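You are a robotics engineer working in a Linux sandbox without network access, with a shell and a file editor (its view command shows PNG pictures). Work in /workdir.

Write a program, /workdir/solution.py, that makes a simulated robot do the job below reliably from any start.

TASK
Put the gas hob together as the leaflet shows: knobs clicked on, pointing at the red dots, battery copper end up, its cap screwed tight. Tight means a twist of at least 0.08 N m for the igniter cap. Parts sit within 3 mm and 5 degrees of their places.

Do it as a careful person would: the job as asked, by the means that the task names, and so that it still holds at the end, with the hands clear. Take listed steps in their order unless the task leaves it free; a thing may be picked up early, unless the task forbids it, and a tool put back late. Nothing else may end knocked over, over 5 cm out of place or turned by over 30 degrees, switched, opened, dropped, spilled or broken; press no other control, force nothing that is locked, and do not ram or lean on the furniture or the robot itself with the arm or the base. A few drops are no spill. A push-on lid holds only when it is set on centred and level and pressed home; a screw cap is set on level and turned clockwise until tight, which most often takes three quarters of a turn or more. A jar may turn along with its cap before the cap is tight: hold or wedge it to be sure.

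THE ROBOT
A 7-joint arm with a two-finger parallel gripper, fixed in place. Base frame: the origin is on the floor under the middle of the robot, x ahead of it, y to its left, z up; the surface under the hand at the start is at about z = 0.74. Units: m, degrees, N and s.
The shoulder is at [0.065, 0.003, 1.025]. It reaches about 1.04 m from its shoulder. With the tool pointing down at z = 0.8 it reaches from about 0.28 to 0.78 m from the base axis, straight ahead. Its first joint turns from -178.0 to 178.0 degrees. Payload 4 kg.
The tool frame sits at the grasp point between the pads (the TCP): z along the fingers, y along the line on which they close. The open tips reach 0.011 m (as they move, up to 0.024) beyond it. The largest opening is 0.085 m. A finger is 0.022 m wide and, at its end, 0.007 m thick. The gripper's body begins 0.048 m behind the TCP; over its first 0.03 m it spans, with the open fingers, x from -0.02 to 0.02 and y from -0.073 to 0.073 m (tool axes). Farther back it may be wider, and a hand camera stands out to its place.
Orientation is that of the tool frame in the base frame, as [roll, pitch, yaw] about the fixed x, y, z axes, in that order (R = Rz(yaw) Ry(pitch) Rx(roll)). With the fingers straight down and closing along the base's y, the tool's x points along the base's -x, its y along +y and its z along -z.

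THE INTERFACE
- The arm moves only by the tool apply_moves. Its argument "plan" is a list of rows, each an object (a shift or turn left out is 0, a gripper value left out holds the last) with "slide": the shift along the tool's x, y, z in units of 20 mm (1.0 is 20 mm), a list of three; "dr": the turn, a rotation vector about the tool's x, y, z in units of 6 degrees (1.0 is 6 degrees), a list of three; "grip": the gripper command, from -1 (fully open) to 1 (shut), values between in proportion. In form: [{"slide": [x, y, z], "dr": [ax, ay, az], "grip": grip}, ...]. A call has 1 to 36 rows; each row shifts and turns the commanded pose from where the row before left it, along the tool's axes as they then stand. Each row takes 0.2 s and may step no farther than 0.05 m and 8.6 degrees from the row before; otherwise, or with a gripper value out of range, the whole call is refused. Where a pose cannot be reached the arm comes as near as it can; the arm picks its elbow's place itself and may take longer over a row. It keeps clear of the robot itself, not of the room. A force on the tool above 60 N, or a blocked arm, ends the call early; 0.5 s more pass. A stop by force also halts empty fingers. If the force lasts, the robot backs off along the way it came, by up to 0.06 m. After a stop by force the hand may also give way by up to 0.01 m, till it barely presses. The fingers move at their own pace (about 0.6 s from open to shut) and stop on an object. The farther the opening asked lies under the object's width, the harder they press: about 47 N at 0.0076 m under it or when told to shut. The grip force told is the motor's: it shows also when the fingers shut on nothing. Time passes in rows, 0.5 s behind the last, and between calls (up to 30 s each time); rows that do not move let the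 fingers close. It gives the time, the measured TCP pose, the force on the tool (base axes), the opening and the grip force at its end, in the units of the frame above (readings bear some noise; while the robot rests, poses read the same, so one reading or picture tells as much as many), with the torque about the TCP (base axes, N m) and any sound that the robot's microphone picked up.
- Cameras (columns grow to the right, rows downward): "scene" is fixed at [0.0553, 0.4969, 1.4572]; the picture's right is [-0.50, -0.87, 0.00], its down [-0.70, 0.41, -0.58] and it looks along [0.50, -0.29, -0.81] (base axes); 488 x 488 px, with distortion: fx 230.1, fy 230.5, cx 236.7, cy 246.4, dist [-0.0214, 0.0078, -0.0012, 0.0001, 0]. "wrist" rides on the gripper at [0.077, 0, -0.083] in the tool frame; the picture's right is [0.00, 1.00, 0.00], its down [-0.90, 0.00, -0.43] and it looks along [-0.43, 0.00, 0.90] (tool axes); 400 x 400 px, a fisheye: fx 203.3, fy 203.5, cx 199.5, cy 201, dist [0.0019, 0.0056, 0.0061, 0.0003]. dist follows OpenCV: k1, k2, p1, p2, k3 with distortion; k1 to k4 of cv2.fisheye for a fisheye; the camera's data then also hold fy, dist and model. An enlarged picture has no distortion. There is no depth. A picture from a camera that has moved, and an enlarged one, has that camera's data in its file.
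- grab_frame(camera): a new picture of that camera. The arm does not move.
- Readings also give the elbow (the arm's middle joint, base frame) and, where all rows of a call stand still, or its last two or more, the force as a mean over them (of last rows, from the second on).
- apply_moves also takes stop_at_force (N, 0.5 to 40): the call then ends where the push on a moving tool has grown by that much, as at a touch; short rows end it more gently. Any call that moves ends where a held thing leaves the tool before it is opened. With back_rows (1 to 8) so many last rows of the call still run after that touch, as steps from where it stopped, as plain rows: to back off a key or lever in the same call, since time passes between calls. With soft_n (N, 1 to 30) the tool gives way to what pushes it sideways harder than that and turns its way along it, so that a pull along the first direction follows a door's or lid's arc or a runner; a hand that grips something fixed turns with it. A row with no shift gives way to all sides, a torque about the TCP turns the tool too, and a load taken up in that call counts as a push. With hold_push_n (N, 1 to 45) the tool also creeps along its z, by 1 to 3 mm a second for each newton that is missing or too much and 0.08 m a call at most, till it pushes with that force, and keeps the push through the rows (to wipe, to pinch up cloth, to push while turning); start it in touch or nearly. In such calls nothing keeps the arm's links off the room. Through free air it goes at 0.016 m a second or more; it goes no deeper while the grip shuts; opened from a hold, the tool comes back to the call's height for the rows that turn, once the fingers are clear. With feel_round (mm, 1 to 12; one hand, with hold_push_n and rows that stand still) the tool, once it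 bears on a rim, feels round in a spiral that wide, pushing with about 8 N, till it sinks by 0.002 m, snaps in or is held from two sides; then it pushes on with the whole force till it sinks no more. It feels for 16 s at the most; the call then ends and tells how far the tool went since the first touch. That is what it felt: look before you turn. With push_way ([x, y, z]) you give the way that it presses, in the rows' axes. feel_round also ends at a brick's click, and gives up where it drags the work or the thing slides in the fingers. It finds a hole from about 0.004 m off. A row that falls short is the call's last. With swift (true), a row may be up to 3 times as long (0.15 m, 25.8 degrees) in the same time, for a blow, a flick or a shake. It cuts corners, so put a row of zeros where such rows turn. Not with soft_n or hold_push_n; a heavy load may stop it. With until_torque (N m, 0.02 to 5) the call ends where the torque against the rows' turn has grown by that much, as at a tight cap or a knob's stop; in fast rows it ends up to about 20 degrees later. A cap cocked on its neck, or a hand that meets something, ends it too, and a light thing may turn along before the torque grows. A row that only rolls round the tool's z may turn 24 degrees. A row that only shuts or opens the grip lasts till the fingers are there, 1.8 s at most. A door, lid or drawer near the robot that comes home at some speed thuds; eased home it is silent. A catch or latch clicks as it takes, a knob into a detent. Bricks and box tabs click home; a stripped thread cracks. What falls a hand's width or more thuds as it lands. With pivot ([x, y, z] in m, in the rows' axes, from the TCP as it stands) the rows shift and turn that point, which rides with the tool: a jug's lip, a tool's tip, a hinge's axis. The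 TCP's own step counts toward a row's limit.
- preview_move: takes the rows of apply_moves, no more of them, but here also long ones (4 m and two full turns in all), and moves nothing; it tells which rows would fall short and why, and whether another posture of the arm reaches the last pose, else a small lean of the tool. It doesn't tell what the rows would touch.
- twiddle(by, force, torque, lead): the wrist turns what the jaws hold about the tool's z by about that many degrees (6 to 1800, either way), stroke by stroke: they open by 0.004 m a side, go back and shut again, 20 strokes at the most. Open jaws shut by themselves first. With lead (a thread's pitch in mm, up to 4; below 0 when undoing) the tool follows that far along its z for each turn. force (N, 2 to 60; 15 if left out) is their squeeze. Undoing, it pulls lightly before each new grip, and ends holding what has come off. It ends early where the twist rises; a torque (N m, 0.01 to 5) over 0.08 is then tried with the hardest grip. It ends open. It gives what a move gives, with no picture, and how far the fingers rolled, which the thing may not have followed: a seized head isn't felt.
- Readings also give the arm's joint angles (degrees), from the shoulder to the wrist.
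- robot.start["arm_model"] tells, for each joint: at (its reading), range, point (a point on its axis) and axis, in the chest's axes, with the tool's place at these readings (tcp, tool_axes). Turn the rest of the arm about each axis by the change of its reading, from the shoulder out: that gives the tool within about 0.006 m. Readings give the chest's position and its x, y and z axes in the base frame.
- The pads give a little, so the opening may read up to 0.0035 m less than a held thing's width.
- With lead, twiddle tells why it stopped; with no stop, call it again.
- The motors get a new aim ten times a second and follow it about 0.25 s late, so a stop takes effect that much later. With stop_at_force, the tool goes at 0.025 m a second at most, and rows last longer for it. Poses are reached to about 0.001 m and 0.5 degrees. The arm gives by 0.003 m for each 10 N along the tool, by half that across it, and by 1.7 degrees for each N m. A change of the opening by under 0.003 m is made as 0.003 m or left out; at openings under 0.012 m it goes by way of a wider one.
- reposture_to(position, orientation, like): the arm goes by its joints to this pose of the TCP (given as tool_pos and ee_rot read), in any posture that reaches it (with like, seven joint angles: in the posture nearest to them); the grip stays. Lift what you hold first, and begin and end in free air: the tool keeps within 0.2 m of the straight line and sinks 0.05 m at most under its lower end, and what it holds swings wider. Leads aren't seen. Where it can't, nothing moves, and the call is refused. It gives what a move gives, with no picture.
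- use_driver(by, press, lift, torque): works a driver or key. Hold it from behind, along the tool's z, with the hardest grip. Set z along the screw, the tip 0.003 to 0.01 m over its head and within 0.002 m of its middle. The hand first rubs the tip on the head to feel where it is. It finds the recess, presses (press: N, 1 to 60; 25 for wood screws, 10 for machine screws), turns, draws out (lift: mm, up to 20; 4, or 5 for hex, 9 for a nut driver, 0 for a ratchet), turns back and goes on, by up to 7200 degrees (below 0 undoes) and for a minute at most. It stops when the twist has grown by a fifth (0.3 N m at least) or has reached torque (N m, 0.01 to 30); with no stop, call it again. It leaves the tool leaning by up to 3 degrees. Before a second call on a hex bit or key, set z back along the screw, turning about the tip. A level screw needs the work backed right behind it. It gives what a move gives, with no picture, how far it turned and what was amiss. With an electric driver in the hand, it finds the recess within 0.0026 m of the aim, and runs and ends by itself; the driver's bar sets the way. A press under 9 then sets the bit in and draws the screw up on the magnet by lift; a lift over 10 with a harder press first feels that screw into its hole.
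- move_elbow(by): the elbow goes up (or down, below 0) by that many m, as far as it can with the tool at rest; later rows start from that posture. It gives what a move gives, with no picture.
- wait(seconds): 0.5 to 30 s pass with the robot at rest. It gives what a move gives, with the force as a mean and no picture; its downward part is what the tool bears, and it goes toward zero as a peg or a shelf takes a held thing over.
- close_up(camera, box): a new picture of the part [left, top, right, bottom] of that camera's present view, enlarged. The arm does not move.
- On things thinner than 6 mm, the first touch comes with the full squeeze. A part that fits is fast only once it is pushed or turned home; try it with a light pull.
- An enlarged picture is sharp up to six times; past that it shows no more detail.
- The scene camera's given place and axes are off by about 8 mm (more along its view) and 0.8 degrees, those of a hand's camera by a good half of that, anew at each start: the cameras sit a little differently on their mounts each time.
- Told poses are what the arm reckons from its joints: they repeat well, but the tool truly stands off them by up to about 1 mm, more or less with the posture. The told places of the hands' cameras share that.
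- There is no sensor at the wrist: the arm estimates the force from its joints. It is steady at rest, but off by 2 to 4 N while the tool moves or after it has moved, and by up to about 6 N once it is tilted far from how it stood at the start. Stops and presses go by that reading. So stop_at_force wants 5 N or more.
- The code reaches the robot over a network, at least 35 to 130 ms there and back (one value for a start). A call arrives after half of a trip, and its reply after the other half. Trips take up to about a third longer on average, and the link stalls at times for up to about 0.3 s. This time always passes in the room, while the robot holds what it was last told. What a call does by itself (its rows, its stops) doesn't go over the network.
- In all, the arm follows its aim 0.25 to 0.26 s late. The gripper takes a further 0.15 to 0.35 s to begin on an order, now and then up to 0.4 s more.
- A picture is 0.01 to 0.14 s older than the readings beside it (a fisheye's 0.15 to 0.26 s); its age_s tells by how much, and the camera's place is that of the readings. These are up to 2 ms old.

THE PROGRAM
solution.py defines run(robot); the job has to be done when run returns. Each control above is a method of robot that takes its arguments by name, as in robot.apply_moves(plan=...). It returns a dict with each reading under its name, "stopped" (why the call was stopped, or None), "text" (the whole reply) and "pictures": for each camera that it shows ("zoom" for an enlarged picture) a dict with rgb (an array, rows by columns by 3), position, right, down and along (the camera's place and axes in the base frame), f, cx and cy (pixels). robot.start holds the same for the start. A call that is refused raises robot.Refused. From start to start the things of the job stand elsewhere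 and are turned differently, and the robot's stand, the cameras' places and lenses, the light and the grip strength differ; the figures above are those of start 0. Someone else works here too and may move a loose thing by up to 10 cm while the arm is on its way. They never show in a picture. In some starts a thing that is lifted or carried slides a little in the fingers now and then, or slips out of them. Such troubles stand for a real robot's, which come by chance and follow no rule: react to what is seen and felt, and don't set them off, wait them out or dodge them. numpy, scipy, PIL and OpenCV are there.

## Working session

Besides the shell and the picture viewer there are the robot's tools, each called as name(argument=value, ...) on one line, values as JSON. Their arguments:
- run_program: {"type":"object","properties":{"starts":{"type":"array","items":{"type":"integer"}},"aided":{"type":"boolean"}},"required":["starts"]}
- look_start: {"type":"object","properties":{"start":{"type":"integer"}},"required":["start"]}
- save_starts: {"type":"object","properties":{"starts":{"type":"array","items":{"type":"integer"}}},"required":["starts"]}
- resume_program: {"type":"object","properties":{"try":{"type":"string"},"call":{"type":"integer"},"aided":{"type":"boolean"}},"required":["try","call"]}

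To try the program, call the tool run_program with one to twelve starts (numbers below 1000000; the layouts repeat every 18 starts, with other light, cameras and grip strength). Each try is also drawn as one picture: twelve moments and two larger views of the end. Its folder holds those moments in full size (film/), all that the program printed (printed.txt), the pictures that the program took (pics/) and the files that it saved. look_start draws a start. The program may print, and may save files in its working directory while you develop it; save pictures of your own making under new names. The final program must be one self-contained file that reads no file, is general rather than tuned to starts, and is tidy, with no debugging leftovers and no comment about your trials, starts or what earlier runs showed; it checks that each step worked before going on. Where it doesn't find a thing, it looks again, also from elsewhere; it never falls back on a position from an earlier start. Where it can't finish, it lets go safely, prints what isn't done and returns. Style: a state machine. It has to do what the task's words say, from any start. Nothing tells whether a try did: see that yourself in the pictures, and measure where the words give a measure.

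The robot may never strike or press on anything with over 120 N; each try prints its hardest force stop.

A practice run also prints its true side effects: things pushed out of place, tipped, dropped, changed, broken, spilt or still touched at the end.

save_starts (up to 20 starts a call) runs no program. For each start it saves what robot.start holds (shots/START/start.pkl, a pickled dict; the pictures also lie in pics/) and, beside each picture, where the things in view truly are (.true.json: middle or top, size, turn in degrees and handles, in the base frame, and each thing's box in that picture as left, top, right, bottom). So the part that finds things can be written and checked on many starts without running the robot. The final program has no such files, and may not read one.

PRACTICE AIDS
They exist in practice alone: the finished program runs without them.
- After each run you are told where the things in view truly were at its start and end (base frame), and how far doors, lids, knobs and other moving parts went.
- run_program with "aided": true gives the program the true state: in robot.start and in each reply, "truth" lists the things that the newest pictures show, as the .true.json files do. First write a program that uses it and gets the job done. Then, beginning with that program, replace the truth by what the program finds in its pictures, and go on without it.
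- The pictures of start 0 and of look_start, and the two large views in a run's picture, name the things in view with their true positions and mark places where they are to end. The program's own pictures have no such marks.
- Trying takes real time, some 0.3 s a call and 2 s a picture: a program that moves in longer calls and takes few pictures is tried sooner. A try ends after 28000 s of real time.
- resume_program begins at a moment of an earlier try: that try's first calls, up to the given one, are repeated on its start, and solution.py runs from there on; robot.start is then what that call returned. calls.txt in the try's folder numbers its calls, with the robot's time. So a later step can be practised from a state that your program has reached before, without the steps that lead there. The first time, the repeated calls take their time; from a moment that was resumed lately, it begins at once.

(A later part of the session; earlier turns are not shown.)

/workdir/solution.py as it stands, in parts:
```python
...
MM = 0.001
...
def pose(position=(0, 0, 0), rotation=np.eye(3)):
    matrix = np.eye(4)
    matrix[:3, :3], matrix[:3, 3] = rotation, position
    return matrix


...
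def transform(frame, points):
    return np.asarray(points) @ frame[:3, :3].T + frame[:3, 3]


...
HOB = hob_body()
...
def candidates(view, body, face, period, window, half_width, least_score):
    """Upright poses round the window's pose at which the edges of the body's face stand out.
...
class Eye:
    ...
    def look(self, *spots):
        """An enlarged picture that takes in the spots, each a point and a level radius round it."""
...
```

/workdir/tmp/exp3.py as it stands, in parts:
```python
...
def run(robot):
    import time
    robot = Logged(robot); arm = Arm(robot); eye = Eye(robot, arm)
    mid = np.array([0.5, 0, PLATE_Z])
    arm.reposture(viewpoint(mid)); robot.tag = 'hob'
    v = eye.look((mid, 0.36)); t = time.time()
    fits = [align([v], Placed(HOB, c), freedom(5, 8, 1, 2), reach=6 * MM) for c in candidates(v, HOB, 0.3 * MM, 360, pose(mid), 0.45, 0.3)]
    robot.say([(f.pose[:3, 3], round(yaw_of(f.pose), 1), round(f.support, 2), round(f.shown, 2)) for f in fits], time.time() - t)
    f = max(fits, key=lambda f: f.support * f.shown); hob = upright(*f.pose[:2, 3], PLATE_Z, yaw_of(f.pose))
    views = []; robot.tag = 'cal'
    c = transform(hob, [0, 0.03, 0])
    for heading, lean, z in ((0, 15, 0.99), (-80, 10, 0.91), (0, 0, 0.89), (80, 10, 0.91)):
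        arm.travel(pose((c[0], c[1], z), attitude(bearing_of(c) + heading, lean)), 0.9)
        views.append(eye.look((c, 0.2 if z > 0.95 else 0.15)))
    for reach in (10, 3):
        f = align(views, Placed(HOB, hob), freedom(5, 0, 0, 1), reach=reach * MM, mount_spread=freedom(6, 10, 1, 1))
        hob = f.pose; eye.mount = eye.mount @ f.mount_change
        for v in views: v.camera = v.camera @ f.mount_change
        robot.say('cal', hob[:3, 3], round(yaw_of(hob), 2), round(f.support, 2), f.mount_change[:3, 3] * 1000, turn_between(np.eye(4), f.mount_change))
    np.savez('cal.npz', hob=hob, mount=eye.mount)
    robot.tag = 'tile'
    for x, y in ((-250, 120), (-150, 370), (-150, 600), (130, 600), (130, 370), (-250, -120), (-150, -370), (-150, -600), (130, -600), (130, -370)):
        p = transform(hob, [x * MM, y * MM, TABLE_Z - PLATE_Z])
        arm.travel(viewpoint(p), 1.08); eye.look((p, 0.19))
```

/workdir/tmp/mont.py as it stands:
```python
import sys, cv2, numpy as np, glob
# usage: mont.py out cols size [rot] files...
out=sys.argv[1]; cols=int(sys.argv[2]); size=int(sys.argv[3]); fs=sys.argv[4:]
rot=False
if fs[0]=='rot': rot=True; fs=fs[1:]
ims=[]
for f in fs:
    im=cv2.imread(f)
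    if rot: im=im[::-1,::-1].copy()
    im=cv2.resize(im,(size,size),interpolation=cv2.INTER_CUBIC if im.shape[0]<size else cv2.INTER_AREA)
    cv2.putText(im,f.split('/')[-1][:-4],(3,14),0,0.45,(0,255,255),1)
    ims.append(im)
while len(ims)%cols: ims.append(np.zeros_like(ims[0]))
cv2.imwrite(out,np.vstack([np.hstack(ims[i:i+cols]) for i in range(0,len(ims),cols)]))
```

```bash
cd /workdir && grep "#" runs/014_start*/log.txt | cut -c1-420; python3 tmp/mont.py tmp/m.png 8 250 runs/014_start0/pics/*zoom.png runs/014_start0/pics/000_scene.png runs/014_start7/pics/*zoom.png
```

```text
runs/014_start0/log.txt:   # [(array([0.5077, 0.0503, 0.8182]), np.float64(-0.1), np.float64(0.87), 1.0), (array([0.5071, 0.346 , 0.8066]), np.float64(-179.2), np.float64(0.34), 1.0)] 3.2154600620269775
runs/014_start0/log.txt:   # cal [0.4997 0.0493 0.81  ] -0.07 0.81 [-0.6584  0.0915 10.4522] [-0.6059  0.0808  0.0694]
runs/014_start0/log.txt:   # cal [0.4996 0.0493 0.81  ] -0.1 0.82 [ 0.0382  0.0195 -0.0097] [ 0.0042 -0.0086  0.0321]
runs/014_start7/log.txt:   # [(array([ 0.4531, -0.0948,  0.8077]), np.float64(-0.3), np.float64(0.82), 1.0)] 3.2377398014068604
runs/014_start7/log.txt:   # cal [ 0.4504 -0.1002  0.81  ] 0.06 0.82 [ 3.0202  1.7716 -0.8499] [-0.2009  0.282  -0.3567]
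runs/014_start7/log.txt:   # cal [ 0.4505 -0.1002  0.81  ] 0.18 0.81 [-0.1233  0.0014 -0.0161] [ 0.0017  0.0297 -0.1097]
```

View /workdir/tmp/m.png

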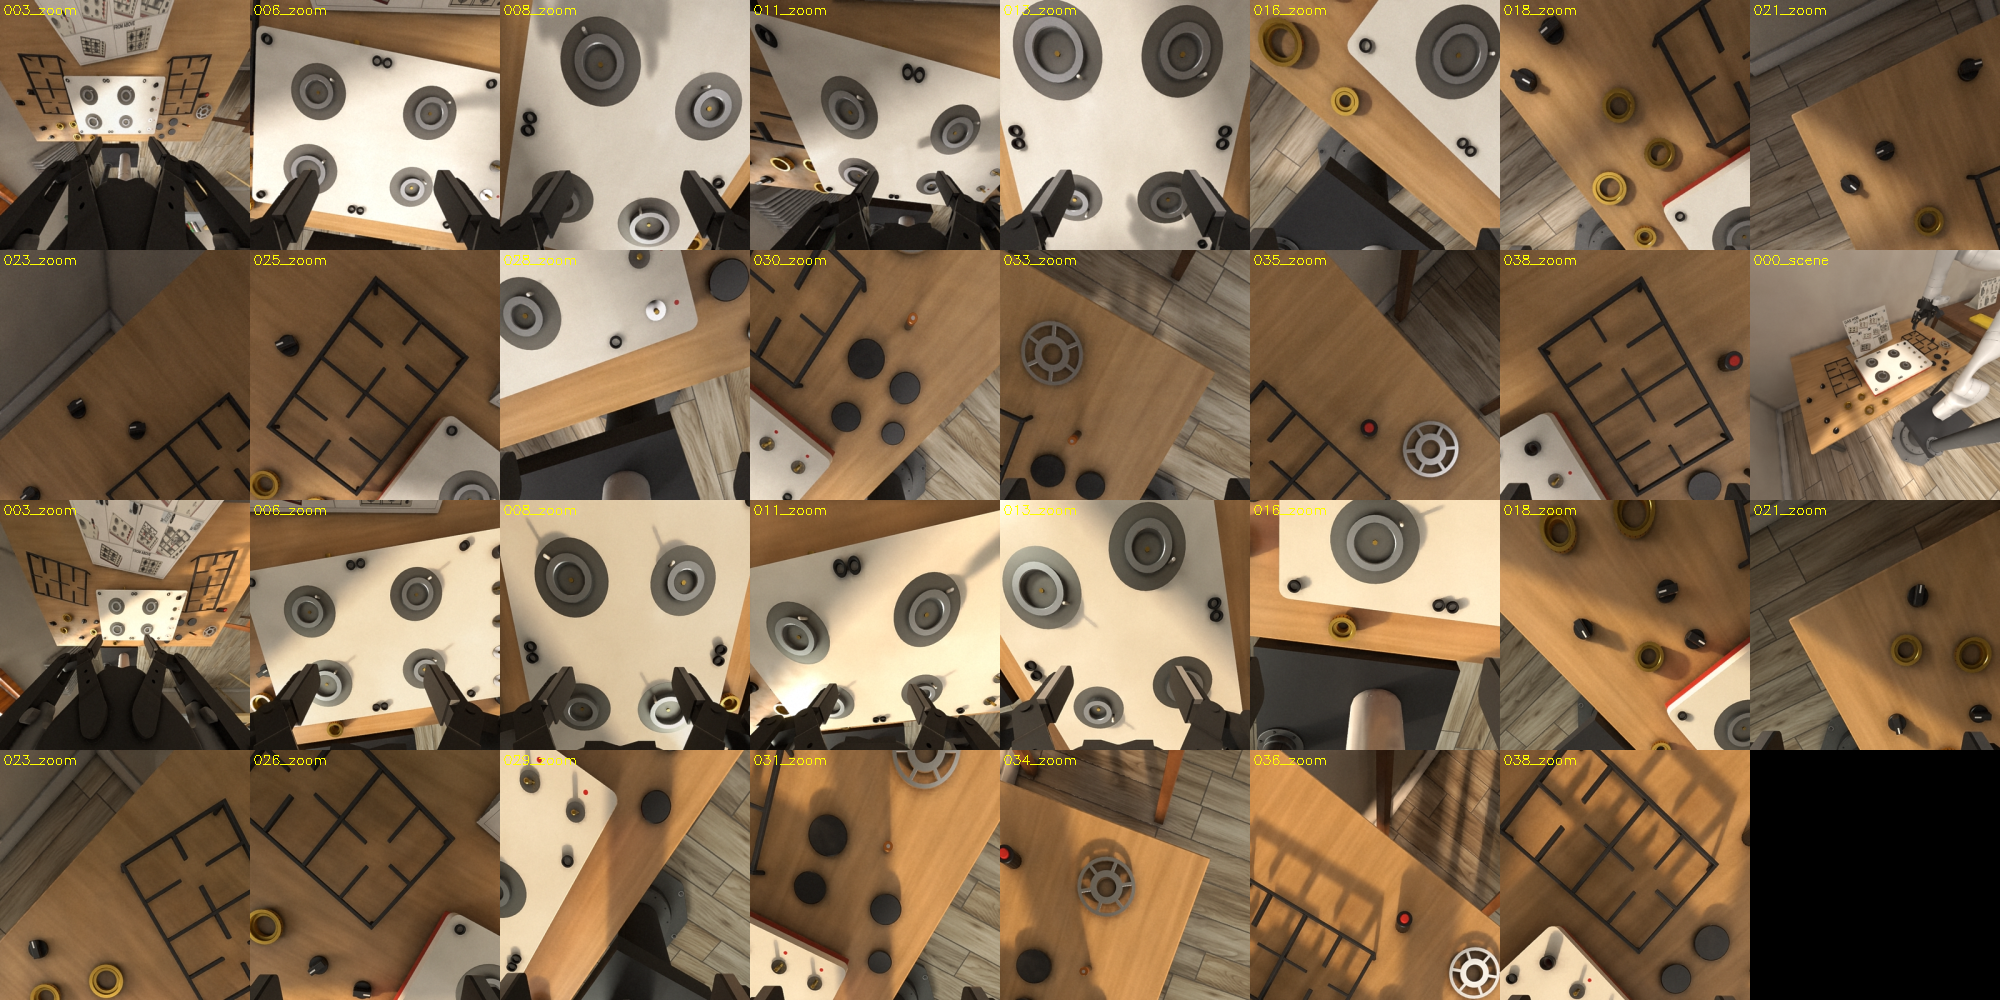

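```bash
cd /workdir && python3 - <<'E'
s=open('tmp/exp3.py').read()
s=s.replace('''    c = transform(hob, [0, 0.03, 0])
    for heading, lean, z in ((0, 15, 0.99), (-80, 10, 0.91), (0, 0, 0.89), (80, 10, 0.91)):
''','''    for y, heading, lean, z in ((0, 0, 15, 0.99), (0.12, -80, 10, 0.92), (0.045, 0, 10, 0.9), (-0.15, 80, 10, 0.92)):
        c = transform(hob, [0, y, 0])
''').replace("candidates(v, HOB, 0.3 * MM, 360, pose(mid), 0.45, 0.3)","candidates(v, HOB, 0.3 * MM, 360, pose(mid), 0.45, 0.3)").replace("eye.look((mid, 0.36))","eye.look((mid, 0.3))")
open('tmp/exp3.py','w').write(s)
E
cat src/[a-d]_*.py src/dev_log.py tmp/exp3.py > solution.py
```

```text
(no output)
```

run_program(starts=[19,21,23,24,26,27,30,32,35])

```text
start 19: the program ran to its end; ended at 55 s after 30 calls; force stops 0; side effects: none; picture: runs/015_start19/film.png
truly, at the start (base frame, m): large burner crown middle [0.284, 0.404, 0.749], turned -46.0 degrees; large burner cap middle [0.418, -0.344, 0.747], turned -88.0 degrees; medium burner crown middle [0.259, 0.519, 0.749], turned -146.0 degrees; medium burner cap middle [0.459, -0.25, 0.747], turned -93.0 degrees; small burner crown middle [0.456, 0.466, 0.749], turned -155.0 degrees; small burner cap middle [0.326, -0.25, 0.747], turned -137.0 degrees; medium burner crown middle [0.43, 0.363, 0.749], turned -50.0 degrees; medium burner cap middle [0.32, -0.34, 0.747], turned 31.0 degrees; pan grate middle [0.698, 0.447, 0.761], turned -99.0 degrees; pan grate middle [0.705, -0.334, 0.761], turned -85.0 degrees; coffee pot trivet middle [0.32, -0.468, 0.746], turned 68.0 degrees; igniter battery middle [0.429, -0.448, 0.765], turned -2.0 degrees; hob knob middle [0.279, 0.599, 0.751], turned -20.0 degrees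; hob knob middle [0.474, 0.605, 0.751], turned -103.0 degrees; hob knob middle [0.374, 0.694, 0.751], turned 6.0 degrees; hob knob middle [0.399, 0.585, 0.751], turned 32.0 degrees
truly, at the end (base frame, m): large burner crown middle [0.284, 0.404, 0.749], turned -46.0 degrees; large burner cap middle [0.418, -0.344, 0.747], turned -88.0 degrees; medium burner crown middle [0.259, 0.519, 0.749], turned -146.0 degrees; medium burner cap middle [0.459, -0.25, 0.747], turned -93.0 degrees; small burner crown middle [0.456, 0.466, 0.749], turned -155.0 degrees; small burner cap middle [0.326, -0.25, 0.747], turned -137.0 degrees; medium burner crown middle [0.43, 0.363, 0.749], turned -50.0 degrees; medium burner cap middle [0.32, -0.34, 0.747], turned 31.0 degrees; pan grate middle [0.698, 0.447, 0.761], turned -99.0 degrees; pan grate middle [0.705, -0.334, 0.761], turned -85.0 degrees; coffee pot trivet middle [0.32, -0.468, 0.746], turned 68.0 degrees; igniter battery middle [0.429, -0.448, 0.765], turned -2.0 degrees; hob knob middle [0.279, 0.599, 0.751], turned -20.0 degrees; hob knob middle [0.474, 0.605, 0.751], turned -103.0 degrees; hob knob middle [0.374, 0.694, 0.751], turned 6.0 degrees; hob knob middle [0.399, 0.585, 0.751], turned 32.0 degrees

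start 21: the program ran to its end; ended at 53 s after 30 calls; force stops 0; side effects: none; picture: runs/015_start21/film.png
truly, at the start (base frame, m): large burner crown middle [0.226, 0.419, 0.749], turned 66.0 degrees; large burner cap middle [0.352, -0.336, 0.747], turned 177.0 degrees; medium burner crown middle [0.237, 0.541, 0.749], turned 165.0 degrees; medium burner cap middle [0.345, -0.253, 0.747], turned -111.0 degrees; small burner crown middle [0.221, 0.214, 0.749], turned -165.0 degrees; small burner cap middle [0.236, -0.17, 0.747], turned -91.0 degrees; medium burner crown middle [0.317, 0.428, 0.749], turned -62.0 degrees; medium burner cap middle [0.252, -0.274, 0.747], turned -94.0 degrees; pan grate middle [0.646, 0.503, 0.761], turned -80.0 degrees; pan grate middle [0.599, -0.292, 0.761], turned -98.0 degrees; coffee pot trivet middle [0.241, -0.403, 0.746], turned 1.0 degrees; igniter battery middle [0.499, -0.473, 0.765], turned -72.0 degrees; hob knob middle [0.217, 0.636, 0.751], turned 65.0 degrees; hob knob middle [0.377, 0.538, 0.751], turned 35.0 degrees; hob knob middle [0.354, 0.673, 0.751], turned -28.0 degrees; hob knob middle [0.547, 0.689, 0.751], turned 18.0 degrees
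truly, at the end (base frame, m): large burner crown middle [0.226, 0.419, 0.749], turned 66.0 degrees; large burner cap middle [0.352, -0.336, 0.747], turned 177.0 degrees; medium burner crown middle [0.237, 0.541, 0.749], turned 165.0 degrees; medium burner cap middle [0.345, -0.253, 0.747], turned -111.0 degrees; small burner crown middle [0.221, 0.214, 0.749], turned -165.0 degrees; small burner cap middle [0.236, -0.17, 0.747], turned -91.0 degrees; medium burner crown middle [0.317, 0.428, 0.749], turned -62.0 degrees; medium burner cap middle [0.252, -0.274, 0.747], turned -94.0 degrees; pan grate middle [0.646, 0.503, 0.761], turned -80.0 degrees; pan grate middle [0.599, -0.292, 0.761], turned -98.0 degrees; coffee pot trivet middle [0.241, -0.403, 0.746], turned 1.0 degrees; igniter battery middle [0.499, -0.473, 0.765], turned -72.0 degrees; hob knob middle [0.217, 0.636, 0.751], turned 65.0 degrees; hob knob middle [0.377, 0.538, 0.751], turned 35.0 degrees; hob knob middle [0.354, 0.673, 0.751], turned -28.0 degrees; hob knob middle [0.547, 0.689, 0.751], turned 18.0 degrees

start 23: the program ran to its end; ended at 56 s after 30 calls; force stops 0; side effects: none; picture: runs/015_start23/film.png
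truly, at the start (base frame, m): large burner crown middle [0.371, 0.39, 0.749], turned 176.0 degrees; large burner cap middle [0.404, -0.385, 0.747], turned -133.0 degrees; medium burner crown middle [0.286, 0.345, 0.749], turned 54.0 degrees; medium burner cap middle [0.405, -0.263, 0.747], turned -110.0 degrees; small burner crown middle [0.291, 0.251, 0.749], turned 19.0 degrees; small burner cap middle [0.301, -0.296, 0.747], turned -29.0 degrees; medium burner crown middle [0.28, 0.102, 0.749], turned 120.0 degrees; medium burner cap middle [0.305, -0.38, 0.747], turned 111.0 degrees; pan grate middle [0.613, 0.463, 0.761], turned -80.0 degrees; pan grate middle [0.637, -0.367, 0.761], turned -90.0 degrees; coffee pot trivet middle [0.344, -0.538, 0.746], turned 118.0 degrees; igniter battery middle [0.5, -0.515, 0.765], turned -106.0 degrees; hob knob middle [0.318, 0.496, 0.751], turned 8.0 degrees; hob knob middle [0.333, 0.556, 0.751], turned 43.0 degrees; hob knob middle [0.418, 0.647, 0.751], turned -134.0 degrees; hob knob middle [0.663, 0.628, 0.751], turned 60.0 degrees
truly, at the end (base frame, m): large burner crown middle [0.371, 0.39, 0.749], turned 176.0 degrees; large burner cap middle [0.404, -0.385, 0.747], turned -133.0 degrees; medium burner crown middle [0.286, 0.345, 0.749], turned 54.0 degrees; medium burner cap middle [0.405, -0.263, 0.747], turned -110.0 degrees; small burner crown middle [0.291, 0.251, 0.749], turned 19.0 degrees; small burner cap middle [0.301, -0.296, 0.747], turned -29.0 degrees; medium burner crown middle [0.28, 0.102, 0.749], turned 120.0 degrees; medium burner cap middle [0.305, -0.38, 0.747], turned 111.0 degrees; pan grate middle [0.613, 0.463, 0.761], turned -80.0 degrees; pan grate middle [0.637, -0.367,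 0.761], turned -90.0 degrees; coffee pot trivet middle [0.344, -0.538, 0.746], turned 118.0 degrees; igniter battery middle [0.5, -0.515, 0.765], turned -106.0 degrees; hob knob middle [0.318, 0.496, 0.751], turned 8.0 degrees; hob knob middle [0.333, 0.556, 0.751], turned 43.0 degrees; hob knob middle [0.418, 0.647, 0.751], turned -134.0 degrees; hob knob middle [0.663, 0.628, 0.751], turned 60.0 degrees

start 24: the program ran to its end; ended at 54 s after 30 calls; force stops 0; side effects: none; picture: runs/015_start24/film.png
truly, at the start (base frame, m): large burner crown middle [0.358, 0.338, 0.749], turned 4.0 degrees; large burner cap middle [0.445, -0.41, 0.747], turned -90.0 degrees; medium burner crown middle [0.333, 0.237, 0.749], turned -133.0 degrees; medium burner cap middle [0.451, -0.312, 0.747], turned -84.0 degrees; small burner crown middle [0.54, 0.339, 0.749], turned -167.0 degrees; small burner cap middle [0.342, -0.214, 0.747], turned -78.0 degrees; medium burner crown middle [0.419, 0.633, 0.749], turned -125.0 degrees; medium burner cap middle [0.355, -0.416, 0.747], turned -60.0 degrees; pan grate middle [0.806, 0.377, 0.761], turned -87.0 degrees; pan grate middle [0.644, -0.419, 0.761], turned -92.0 degrees; coffee pot trivet middle [0.371, -0.611, 0.746], turned 104.0 degrees; igniter battery middle [0.544, -0.664, 0.765], turned -6.0 degrees; hob knob middle [0.357, 0.504, 0.751], turned -16.0 degrees; hob knob middle [0.345, 0.446, 0.751], turned 178.0 degrees; hob knob middle [0.43, 0.559, 0.751], turned 8.0 degrees; hob knob middle [0.596, 0.498, 0.751], turned -144.0 degrees
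truly, at the end (base frame, m): large burner crown middle [0.358, 0.338, 0.749], turned 4.0 degrees; large burner cap middle [0.445, -0.41, 0.747], turned -90.0 degrees; medium burner crown middle [0.333, 0.237, 0.749], turned -133.0 degrees; medium burner cap middle [0.451, -0.312, 0.747], turned -84.0 degrees; small burner crown middle [0.54, 0.339, 0.749], turned -167.0 degrees; small burner cap middle [0.342, -0.214, 0.747], turned -78.0 degrees; medium burner crown middle [0.419, 0.633, 0.749], turned -125.0 degrees; medium burner cap middle [0.355, -0.416, 0.747], turned -60.0 degrees; pan grate middle [0.806, 0.377, 0.761], turned -87.0 degrees; pan grate middle [0.644, -0.419, 0.761], turned -92.0 degrees; coffee pot trivet middle [0.371, -0.611, 0.746], turned 104.0 degrees; igniter battery middle [0.544, -0.664, 0.765], turned -6.0 degrees; hob knob middle [0.357, 0.504, 0.751], turned -16.0 degrees; hob knob middle [0.345, 0.446, 0.751], turned 178.0 degrees; hob knob middle [0.43, 0.559, 0.751], turned 8.0 degrees; hob knob middle [0.596, 0.498, 0.751], turned -144.0 degrees

start 26: the program ran to its end; ended at 54 s after 30 calls; force stops 0; side effects: none; picture: runs/015_start26/film.png
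truly, at the start (base frame, m): large burner crown middle [0.284, 0.141, 0.749], turned 29.0 degrees; large burner cap middle [0.417, -0.356, 0.747], turned -167.0 degrees; medium burner crown middle [0.369, 0.428, 0.749], turned -97.0 degrees; medium burner cap middle [0.372, -0.267, 0.747], turned -167.0 degrees; small burner crown middle [0.277, 0.303, 0.749], turned 5.0 degrees; small burner cap middle [0.273, -0.252, 0.747], turned 61.0 degrees; medium burner crown middle [0.449, 0.473, 0.749], turned 2.0 degrees; medium burner cap middle [0.296, -0.406, 0.747], turned -98.0 degrees; pan grate middle [0.701, 0.517, 0.761], turned -9.0 degrees; pan grate middle [0.637, -0.35, 0.761], turned -94.0 degrees; coffee pot trivet middle [0.31, -0.518, 0.746], turned -103.0 degrees; igniter battery middle [0.51, -0.521, 0.765], turned 45.0 degrees; hob knob middle [0.3, 0.67, 0.751], turned -90.0 degrees; hob knob middle [0.343, 0.584, 0.751], turned 168.0 degrees; hob knob middle [0.478, 0.59, 0.751], turned 93.0 degrees; hob knob middle [0.424, 0.686, 0.751], turned 70.0 degrees
truly, at the end (base frame, m): large burner crown middle [0.284, 0.141, 0.749], turned 29.0 degrees; large burner cap middle [0.417, -0.356, 0.747], turned -167.0 degrees; medium burner crown middle [0.369, 0.428, 0.749], turned -97.0 degrees; medium burner cap middle [0.372, -0.267, 0.747], turned -167.0 degrees; small burner crown middle [0.277, 0.303, 0.749], turned 5.0 degrees; small burner cap middle [0.273, -0.252, 0.747], turned 61.0 degrees; medium burner crown middle [0.449, 0.473, 0.749], turned 2.0 degrees; medium burner cap middle [0.296, -0.406, 0.747], turned -98.0 degrees; pan grate middle [0.701, 0.517, 0.761], turned -9.0 degrees; pan grate middle [0.637, -0.35, 0.761], turned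 -94.0 degrees; coffee pot trivet middle [0.31, -0.518, 0.746], turned -103.0 degrees; igniter battery middle [0.51, -0.521, 0.765], turned 45.0 degrees; hob knob middle [0.3, 0.67, 0.751], turned -90.0 degrees; hob knob middle [0.343, 0.584, 0.751], turned 168.0 degrees; hob knob middle [0.478, 0.59, 0.751], turned 93.0 degrees; hob knob middle [0.424, 0.686, 0.751], turned 70.0 degrees

start 27: the program ran to its end; ended at 56 s after 30 calls; force stops 0; side effects: none; picture: runs/015_start27/film.png
truly, at the start (base frame, m): large burner crown middle [0.33, 0.255, 0.749], turned -43.0 degrees; large burner cap middle [0.444, -0.457, 0.747], turned -92.0 degrees; medium burner crown middle [0.427, 0.582, 0.749], turned -166.0 degrees; medium burner cap middle [0.452, -0.349, 0.747], turned -95.0 degrees; small burner crown middle [0.403, 0.501, 0.749], turned 81.0 degrees; small burner cap middle [0.326, -0.287, 0.747], turned -100.0 degrees; medium burner crown middle [0.437, 0.259, 0.749], turned -35.0 degrees; medium burner cap middle [0.355, -0.447, 0.747], turned -113.0 degrees; pan grate middle [0.684, 0.325, 0.761], turned -89.0 degrees; pan grate middle [0.68, -0.455, 0.761], turned -71.0 degrees; coffee pot trivet middle [0.41, -0.585, 0.746], turned 3.0 degrees; igniter battery middle [0.539, -0.655, 0.765], turned 130.0 degrees; hob knob middle [0.388, 0.421, 0.751], turned -165.0 degrees; hob knob middle [0.485, 0.449, 0.751], turned -130.0 degrees; hob knob middle [0.536, 0.582, 0.751], turned 5.0 degrees; hob knob middle [0.498, 0.521, 0.751], turned 125.0 degrees
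truly, at the end (base frame, m): large burner crown middle [0.33, 0.255, 0.749], turned -43.0 degrees; large burner cap middle [0.444, -0.457, 0.747], turned -92.0 degrees; medium burner crown middle [0.427, 0.582, 0.749], turned -166.0 degrees; medium burner cap middle [0.452, -0.349, 0.747], turned -95.0 degrees; small burner crown middle [0.403, 0.501, 0.749], turned 81.0 degrees; small burner cap middle [0.326, -0.287, 0.747], turned -100.0 degrees; medium burner cap middle [0.355, -0.447, 0.747], turned -113.0 degrees; pan grate middle [0.684, 0.325, 0.761], turned -89.0 degrees; pan grate middle [0.68, -0.455, 0.761], turned -71.0 degrees; coffee pot trivet middle [0.41, -0.585, 0.746], turned 3.0 degrees; igniter battery middle [0.539, -0.655, 0.765], turned 130.0 degrees; hob knob middle [0.388, 0.421, 0.751], turned -165.0 degrees; hob knob middle [0.485, 0.449, 0.751], turned -130.0 degrees; hob knob middle [0.536, 0.582, 0.751], turned 5.0 degrees; hob knob middle [0.498, 0.521, 0.751], turned 125.0 degrees; igniter cap middle [0.639, -0.684, 0.757], turned 51.0 degrees

start 30: the program ran to its end; ended at 56 s after 30 calls; force stops 0; side effects: none; picture: runs/015_start30/film.png
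truly, at the start (base frame, m): large burner crown middle [0.44, 0.607, 0.749], turned 107.0 degrees; large burner cap middle [0.456, -0.412, 0.747], turned -103.0 degrees; medium burner crown middle [0.344, 0.613, 0.749], turned -74.0 degrees; medium burner cap middle [0.275, -0.266, 0.747], turned -93.0 degrees; small burner crown middle [0.305, 0.537, 0.749], turned 113.0 degrees; small burner cap middle [0.28, -0.384, 0.747], turned 123.0 degrees; medium burner crown middle [0.286, 0.128, 0.749], turned 107.0 degrees; medium burner cap middle [0.405, -0.322, 0.747], turned -147.0 degrees; pan grate middle [0.714, 0.481, 0.761], turned -153.0 degrees; pan grate middle [0.677, -0.417, 0.761], turned -72.0 degrees; coffee pot trivet middle [0.342, -0.53, 0.746], turned 100.0 degrees; igniter battery middle [0.523, -0.605, 0.765], turned 16.0 degrees; hob knob middle [0.376, 0.372, 0.751], turned -102.0 degrees; hob knob middle [0.304, 0.402, 0.751], turned -113.0 degrees; hob knob middle [0.479, 0.361, 0.751], turned -33.0 degrees; hob knob middle [0.405, 0.499, 0.751], turned -66.0 degrees
truly, at the end (base frame, m): large burner crown middle [0.44, 0.607, 0.749], turned 107.0 degrees; large burner cap middle [0.456, -0.412, 0.747], turned -103.0 degrees; medium burner crown middle [0.344, 0.613, 0.749], turned -74.0 degrees; medium burner cap middle [0.275, -0.266, 0.747], turned -93.0 degrees; small burner crown middle [0.305, 0.537, 0.749], turned 113.0 degrees; small burner cap middle [0.28, -0.384, 0.747], turned 123.0 degrees; medium burner crown middle [0.286, 0.128, 0.749], turned 107.0 degrees; medium burner cap middle [0.405, -0.322, 0.747], turned -147.0 degrees; pan grate middle [0.714, 0.481, 0.761], turned -153.0 degrees; pan grate middle [0.677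, -0.417, 0.761], turned -72.0 degrees; coffee pot trivet middle [0.342, -0.53, 0.746], turned 100.0 degrees; igniter battery middle [0.523, -0.605, 0.765], turned 16.0 degrees; hob knob middle [0.376, 0.372, 0.751], turned -102.0 degrees; hob knob middle [0.304, 0.402, 0.751], turned -113.0 degrees; hob knob middle [0.479, 0.361, 0.751], turned -33.0 degrees; hob knob middle [0.405, 0.499, 0.751], turned -66.0 degrees

start 32: the program ran to its end; ended at 54 s after 30 calls; force stops 0; side effects: none; picture: runs/015_start32/film.png
truly, at the start (base frame, m): large burner crown middle [0.361, 0.668, 0.749], turned 111.0 degrees; large burner cap middle [0.455, -0.376, 0.747], turned -104.0 degrees; medium burner crown middle [0.437, 0.409, 0.749], turned -86.0 degrees; medium burner cap middle [0.413, -0.292, 0.747], turned -92.0 degrees; small burner crown middle [0.336, 0.214, 0.749], turned -128.0 degrees; small burner cap middle [0.337, -0.205, 0.747], turned 33.0 degrees; medium burner crown middle [0.352, 0.421, 0.749], turned 107.0 degrees; medium burner cap middle [0.335, -0.335, 0.747], turned -173.0 degrees; pan grate middle [0.74, 0.459, 0.761], turned -90.0 degrees; pan grate middle [0.665, -0.337, 0.761], turned -91.0 degrees; coffee pot trivet middle [0.422, -0.547, 0.746], turned 7.0 degrees; igniter battery middle [0.548, -0.489, 0.765], turned 1.0 degrees; hob knob middle [0.328, 0.579, 0.751], turned -158.0 degrees; hob knob middle [0.511, 0.384, 0.751], turned -88.0 degrees; hob knob middle [0.599, 0.625, 0.751], turned -62.0 degrees; hob knob middle [0.444, 0.61, 0.751], turned 179.0 degrees
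truly, at the end (base frame, m): large burner crown middle [0.361, 0.668, 0.749], turned 111.0 degrees; large burner cap middle [0.455, -0.376, 0.747], turned -104.0 degrees; medium burner crown middle [0.437, 0.409, 0.749], turned -86.0 degrees; medium burner cap middle [0.413, -0.292, 0.747], turned -92.0 degrees; small burner crown middle [0.336, 0.214, 0.749], turned -128.0 degrees; small burner cap middle [0.337, -0.205, 0.747], turned 33.0 degrees; medium burner crown middle [0.352, 0.421, 0.749], turned 107.0 degrees; medium burner cap middle [0.335, -0.335, 0.747], turned -173.0 degrees; pan grate middle [0.74, 0.459, 0.761], turned -90.0 degrees; pan grate middle [0.665, -0.337, 0.761], turned -91.0 degrees; coffee pot trivet middle [0.422, -0.547, 0.746], turned 7.0 degrees; igniter battery middle [0.548, -0.489, 0.765], turned 1.0 degrees; hob knob middle [0.328, 0.579, 0.751], turned -158.0 degrees; hob knob middle [0.511, 0.384, 0.751], turned -88.0 degrees; hob knob middle [0.599, 0.625, 0.751], turned -62.0 degrees; hob knob middle [0.444, 0.61, 0.751], turned 179.0 degrees

start 35: the program ran to its end; ended at 55 s after 30 calls; force stops 0; side effects: none; picture: runs/015_start35/film.png
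truly, at the start (base frame, m): large burner crown middle [0.239, -0.147, 0.749], turned -8.0 degrees; large burner cap middle [0.354, -0.647, 0.747], turned -81.0 degrees; medium burner crown middle [0.287, 0.193, 0.749], turned -4.0 degrees; medium burner cap middle [0.354, -0.516, 0.747], turned -115.0 degrees; small burner crown middle [0.461, 0.33, 0.749], turned 71.0 degrees; small burner cap middle [0.224, -0.552, 0.747], turned 61.0 degrees; medium burner crown middle [0.458, 0.434, 0.749], turned -88.0 degrees; medium burner cap middle [0.256, -0.653, 0.747], turned -111.0 degrees; pan grate middle [0.555, 0.18, 0.761], turned -89.0 degrees; pan grate middle [0.581, -0.633, 0.761], turned -97.0 degrees; coffee pot trivet middle [0.271, -0.8, 0.746], turned -127.0 degrees; igniter battery middle [0.446, -0.805, 0.765], turned 127.0 degrees; hob knob middle [0.331, 0.337, 0.751], turned 152.0 degrees; hob knob middle [0.373, 0.451, 0.751], turned -33.0 degrees; hob knob middle [0.361, 0.251, 0.751], turned 31.0 degrees; hob knob middle [0.614, 0.407, 0.751], turned -124.0 degrees
truly, at the end (base frame, m): large burner crown middle [0.239, -0.147, 0.749], turned -8.0 degrees; large burner cap middle [0.354, -0.647, 0.747], turned -81.0 degrees; medium burner crown middle [0.287, 0.193, 0.749], turned -4.0 degrees; medium burner cap middle [0.354, -0.516, 0.747], turned -115.0 degrees; small burner crown middle [0.461, 0.33, 0.749], turned 71.0 degrees; small burner cap middle [0.224, -0.552, 0.747], turned 61.0 degrees; medium burner crown middle [0.458, 0.434, 0.749], turned -88.0 degrees; medium burner cap middle [0.256, -0.653, 0.747], turned -111.0 degrees; pan grate middle [0.555, 0.18, 0.761], turned -89.0 degrees; pan grate middle [0.581, -0.633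, 0.761], turned -97.0 degrees; coffee pot trivet middle [0.271, -0.8, 0.746], turned -127.0 degrees; igniter battery middle [0.446, -0.805, 0.765], turned 127.0 degrees; hob knob middle [0.331, 0.337, 0.751], turned 152.0 degrees; hob knob middle [0.373, 0.451, 0.751], turned -33.0 degrees; hob knob middle [0.361, 0.251, 0.751], turned 31.0 degrees; hob knob middle [0.614, 0.407, 0.751], turned -124.0 degrees
```

```bash
cd /workdir; ls; wc -l src/*.py tmp/*.py
```

```text
pics
runs
shots
solution.py
src
start0
tmp
   92 src/a_head.py
  155 src/b_shapes.py
  128 src/c_arm.py
  198 src/d_vision.py
   29 src/dev_log.py
   23 tmp/ba0.py
   24 tmp/ba1.py
   35 tmp/ba2.py
   28 tmp/ba3.py
   31 tmp/ba4.py
  243 tmp/core.py
   53 tmp/exp1.py
   70 tmp/exp2.py
   31 tmp/exp3.py
   12 tmp/kin.py
   43 tmp/lib0.py
   64 tmp/lib1.py
   14 tmp/mont.py
   37 tmp/off.py
   38 tmp/ov.py
   16 tmp/q1.py
   19 tmp/q2.py
   11 tmp/q3.py
   19 tmp/sheet.py
   20 tmp/t1.py
   26 tmp/t2.py
   61 tmp/vis0.py
 1520 total
```

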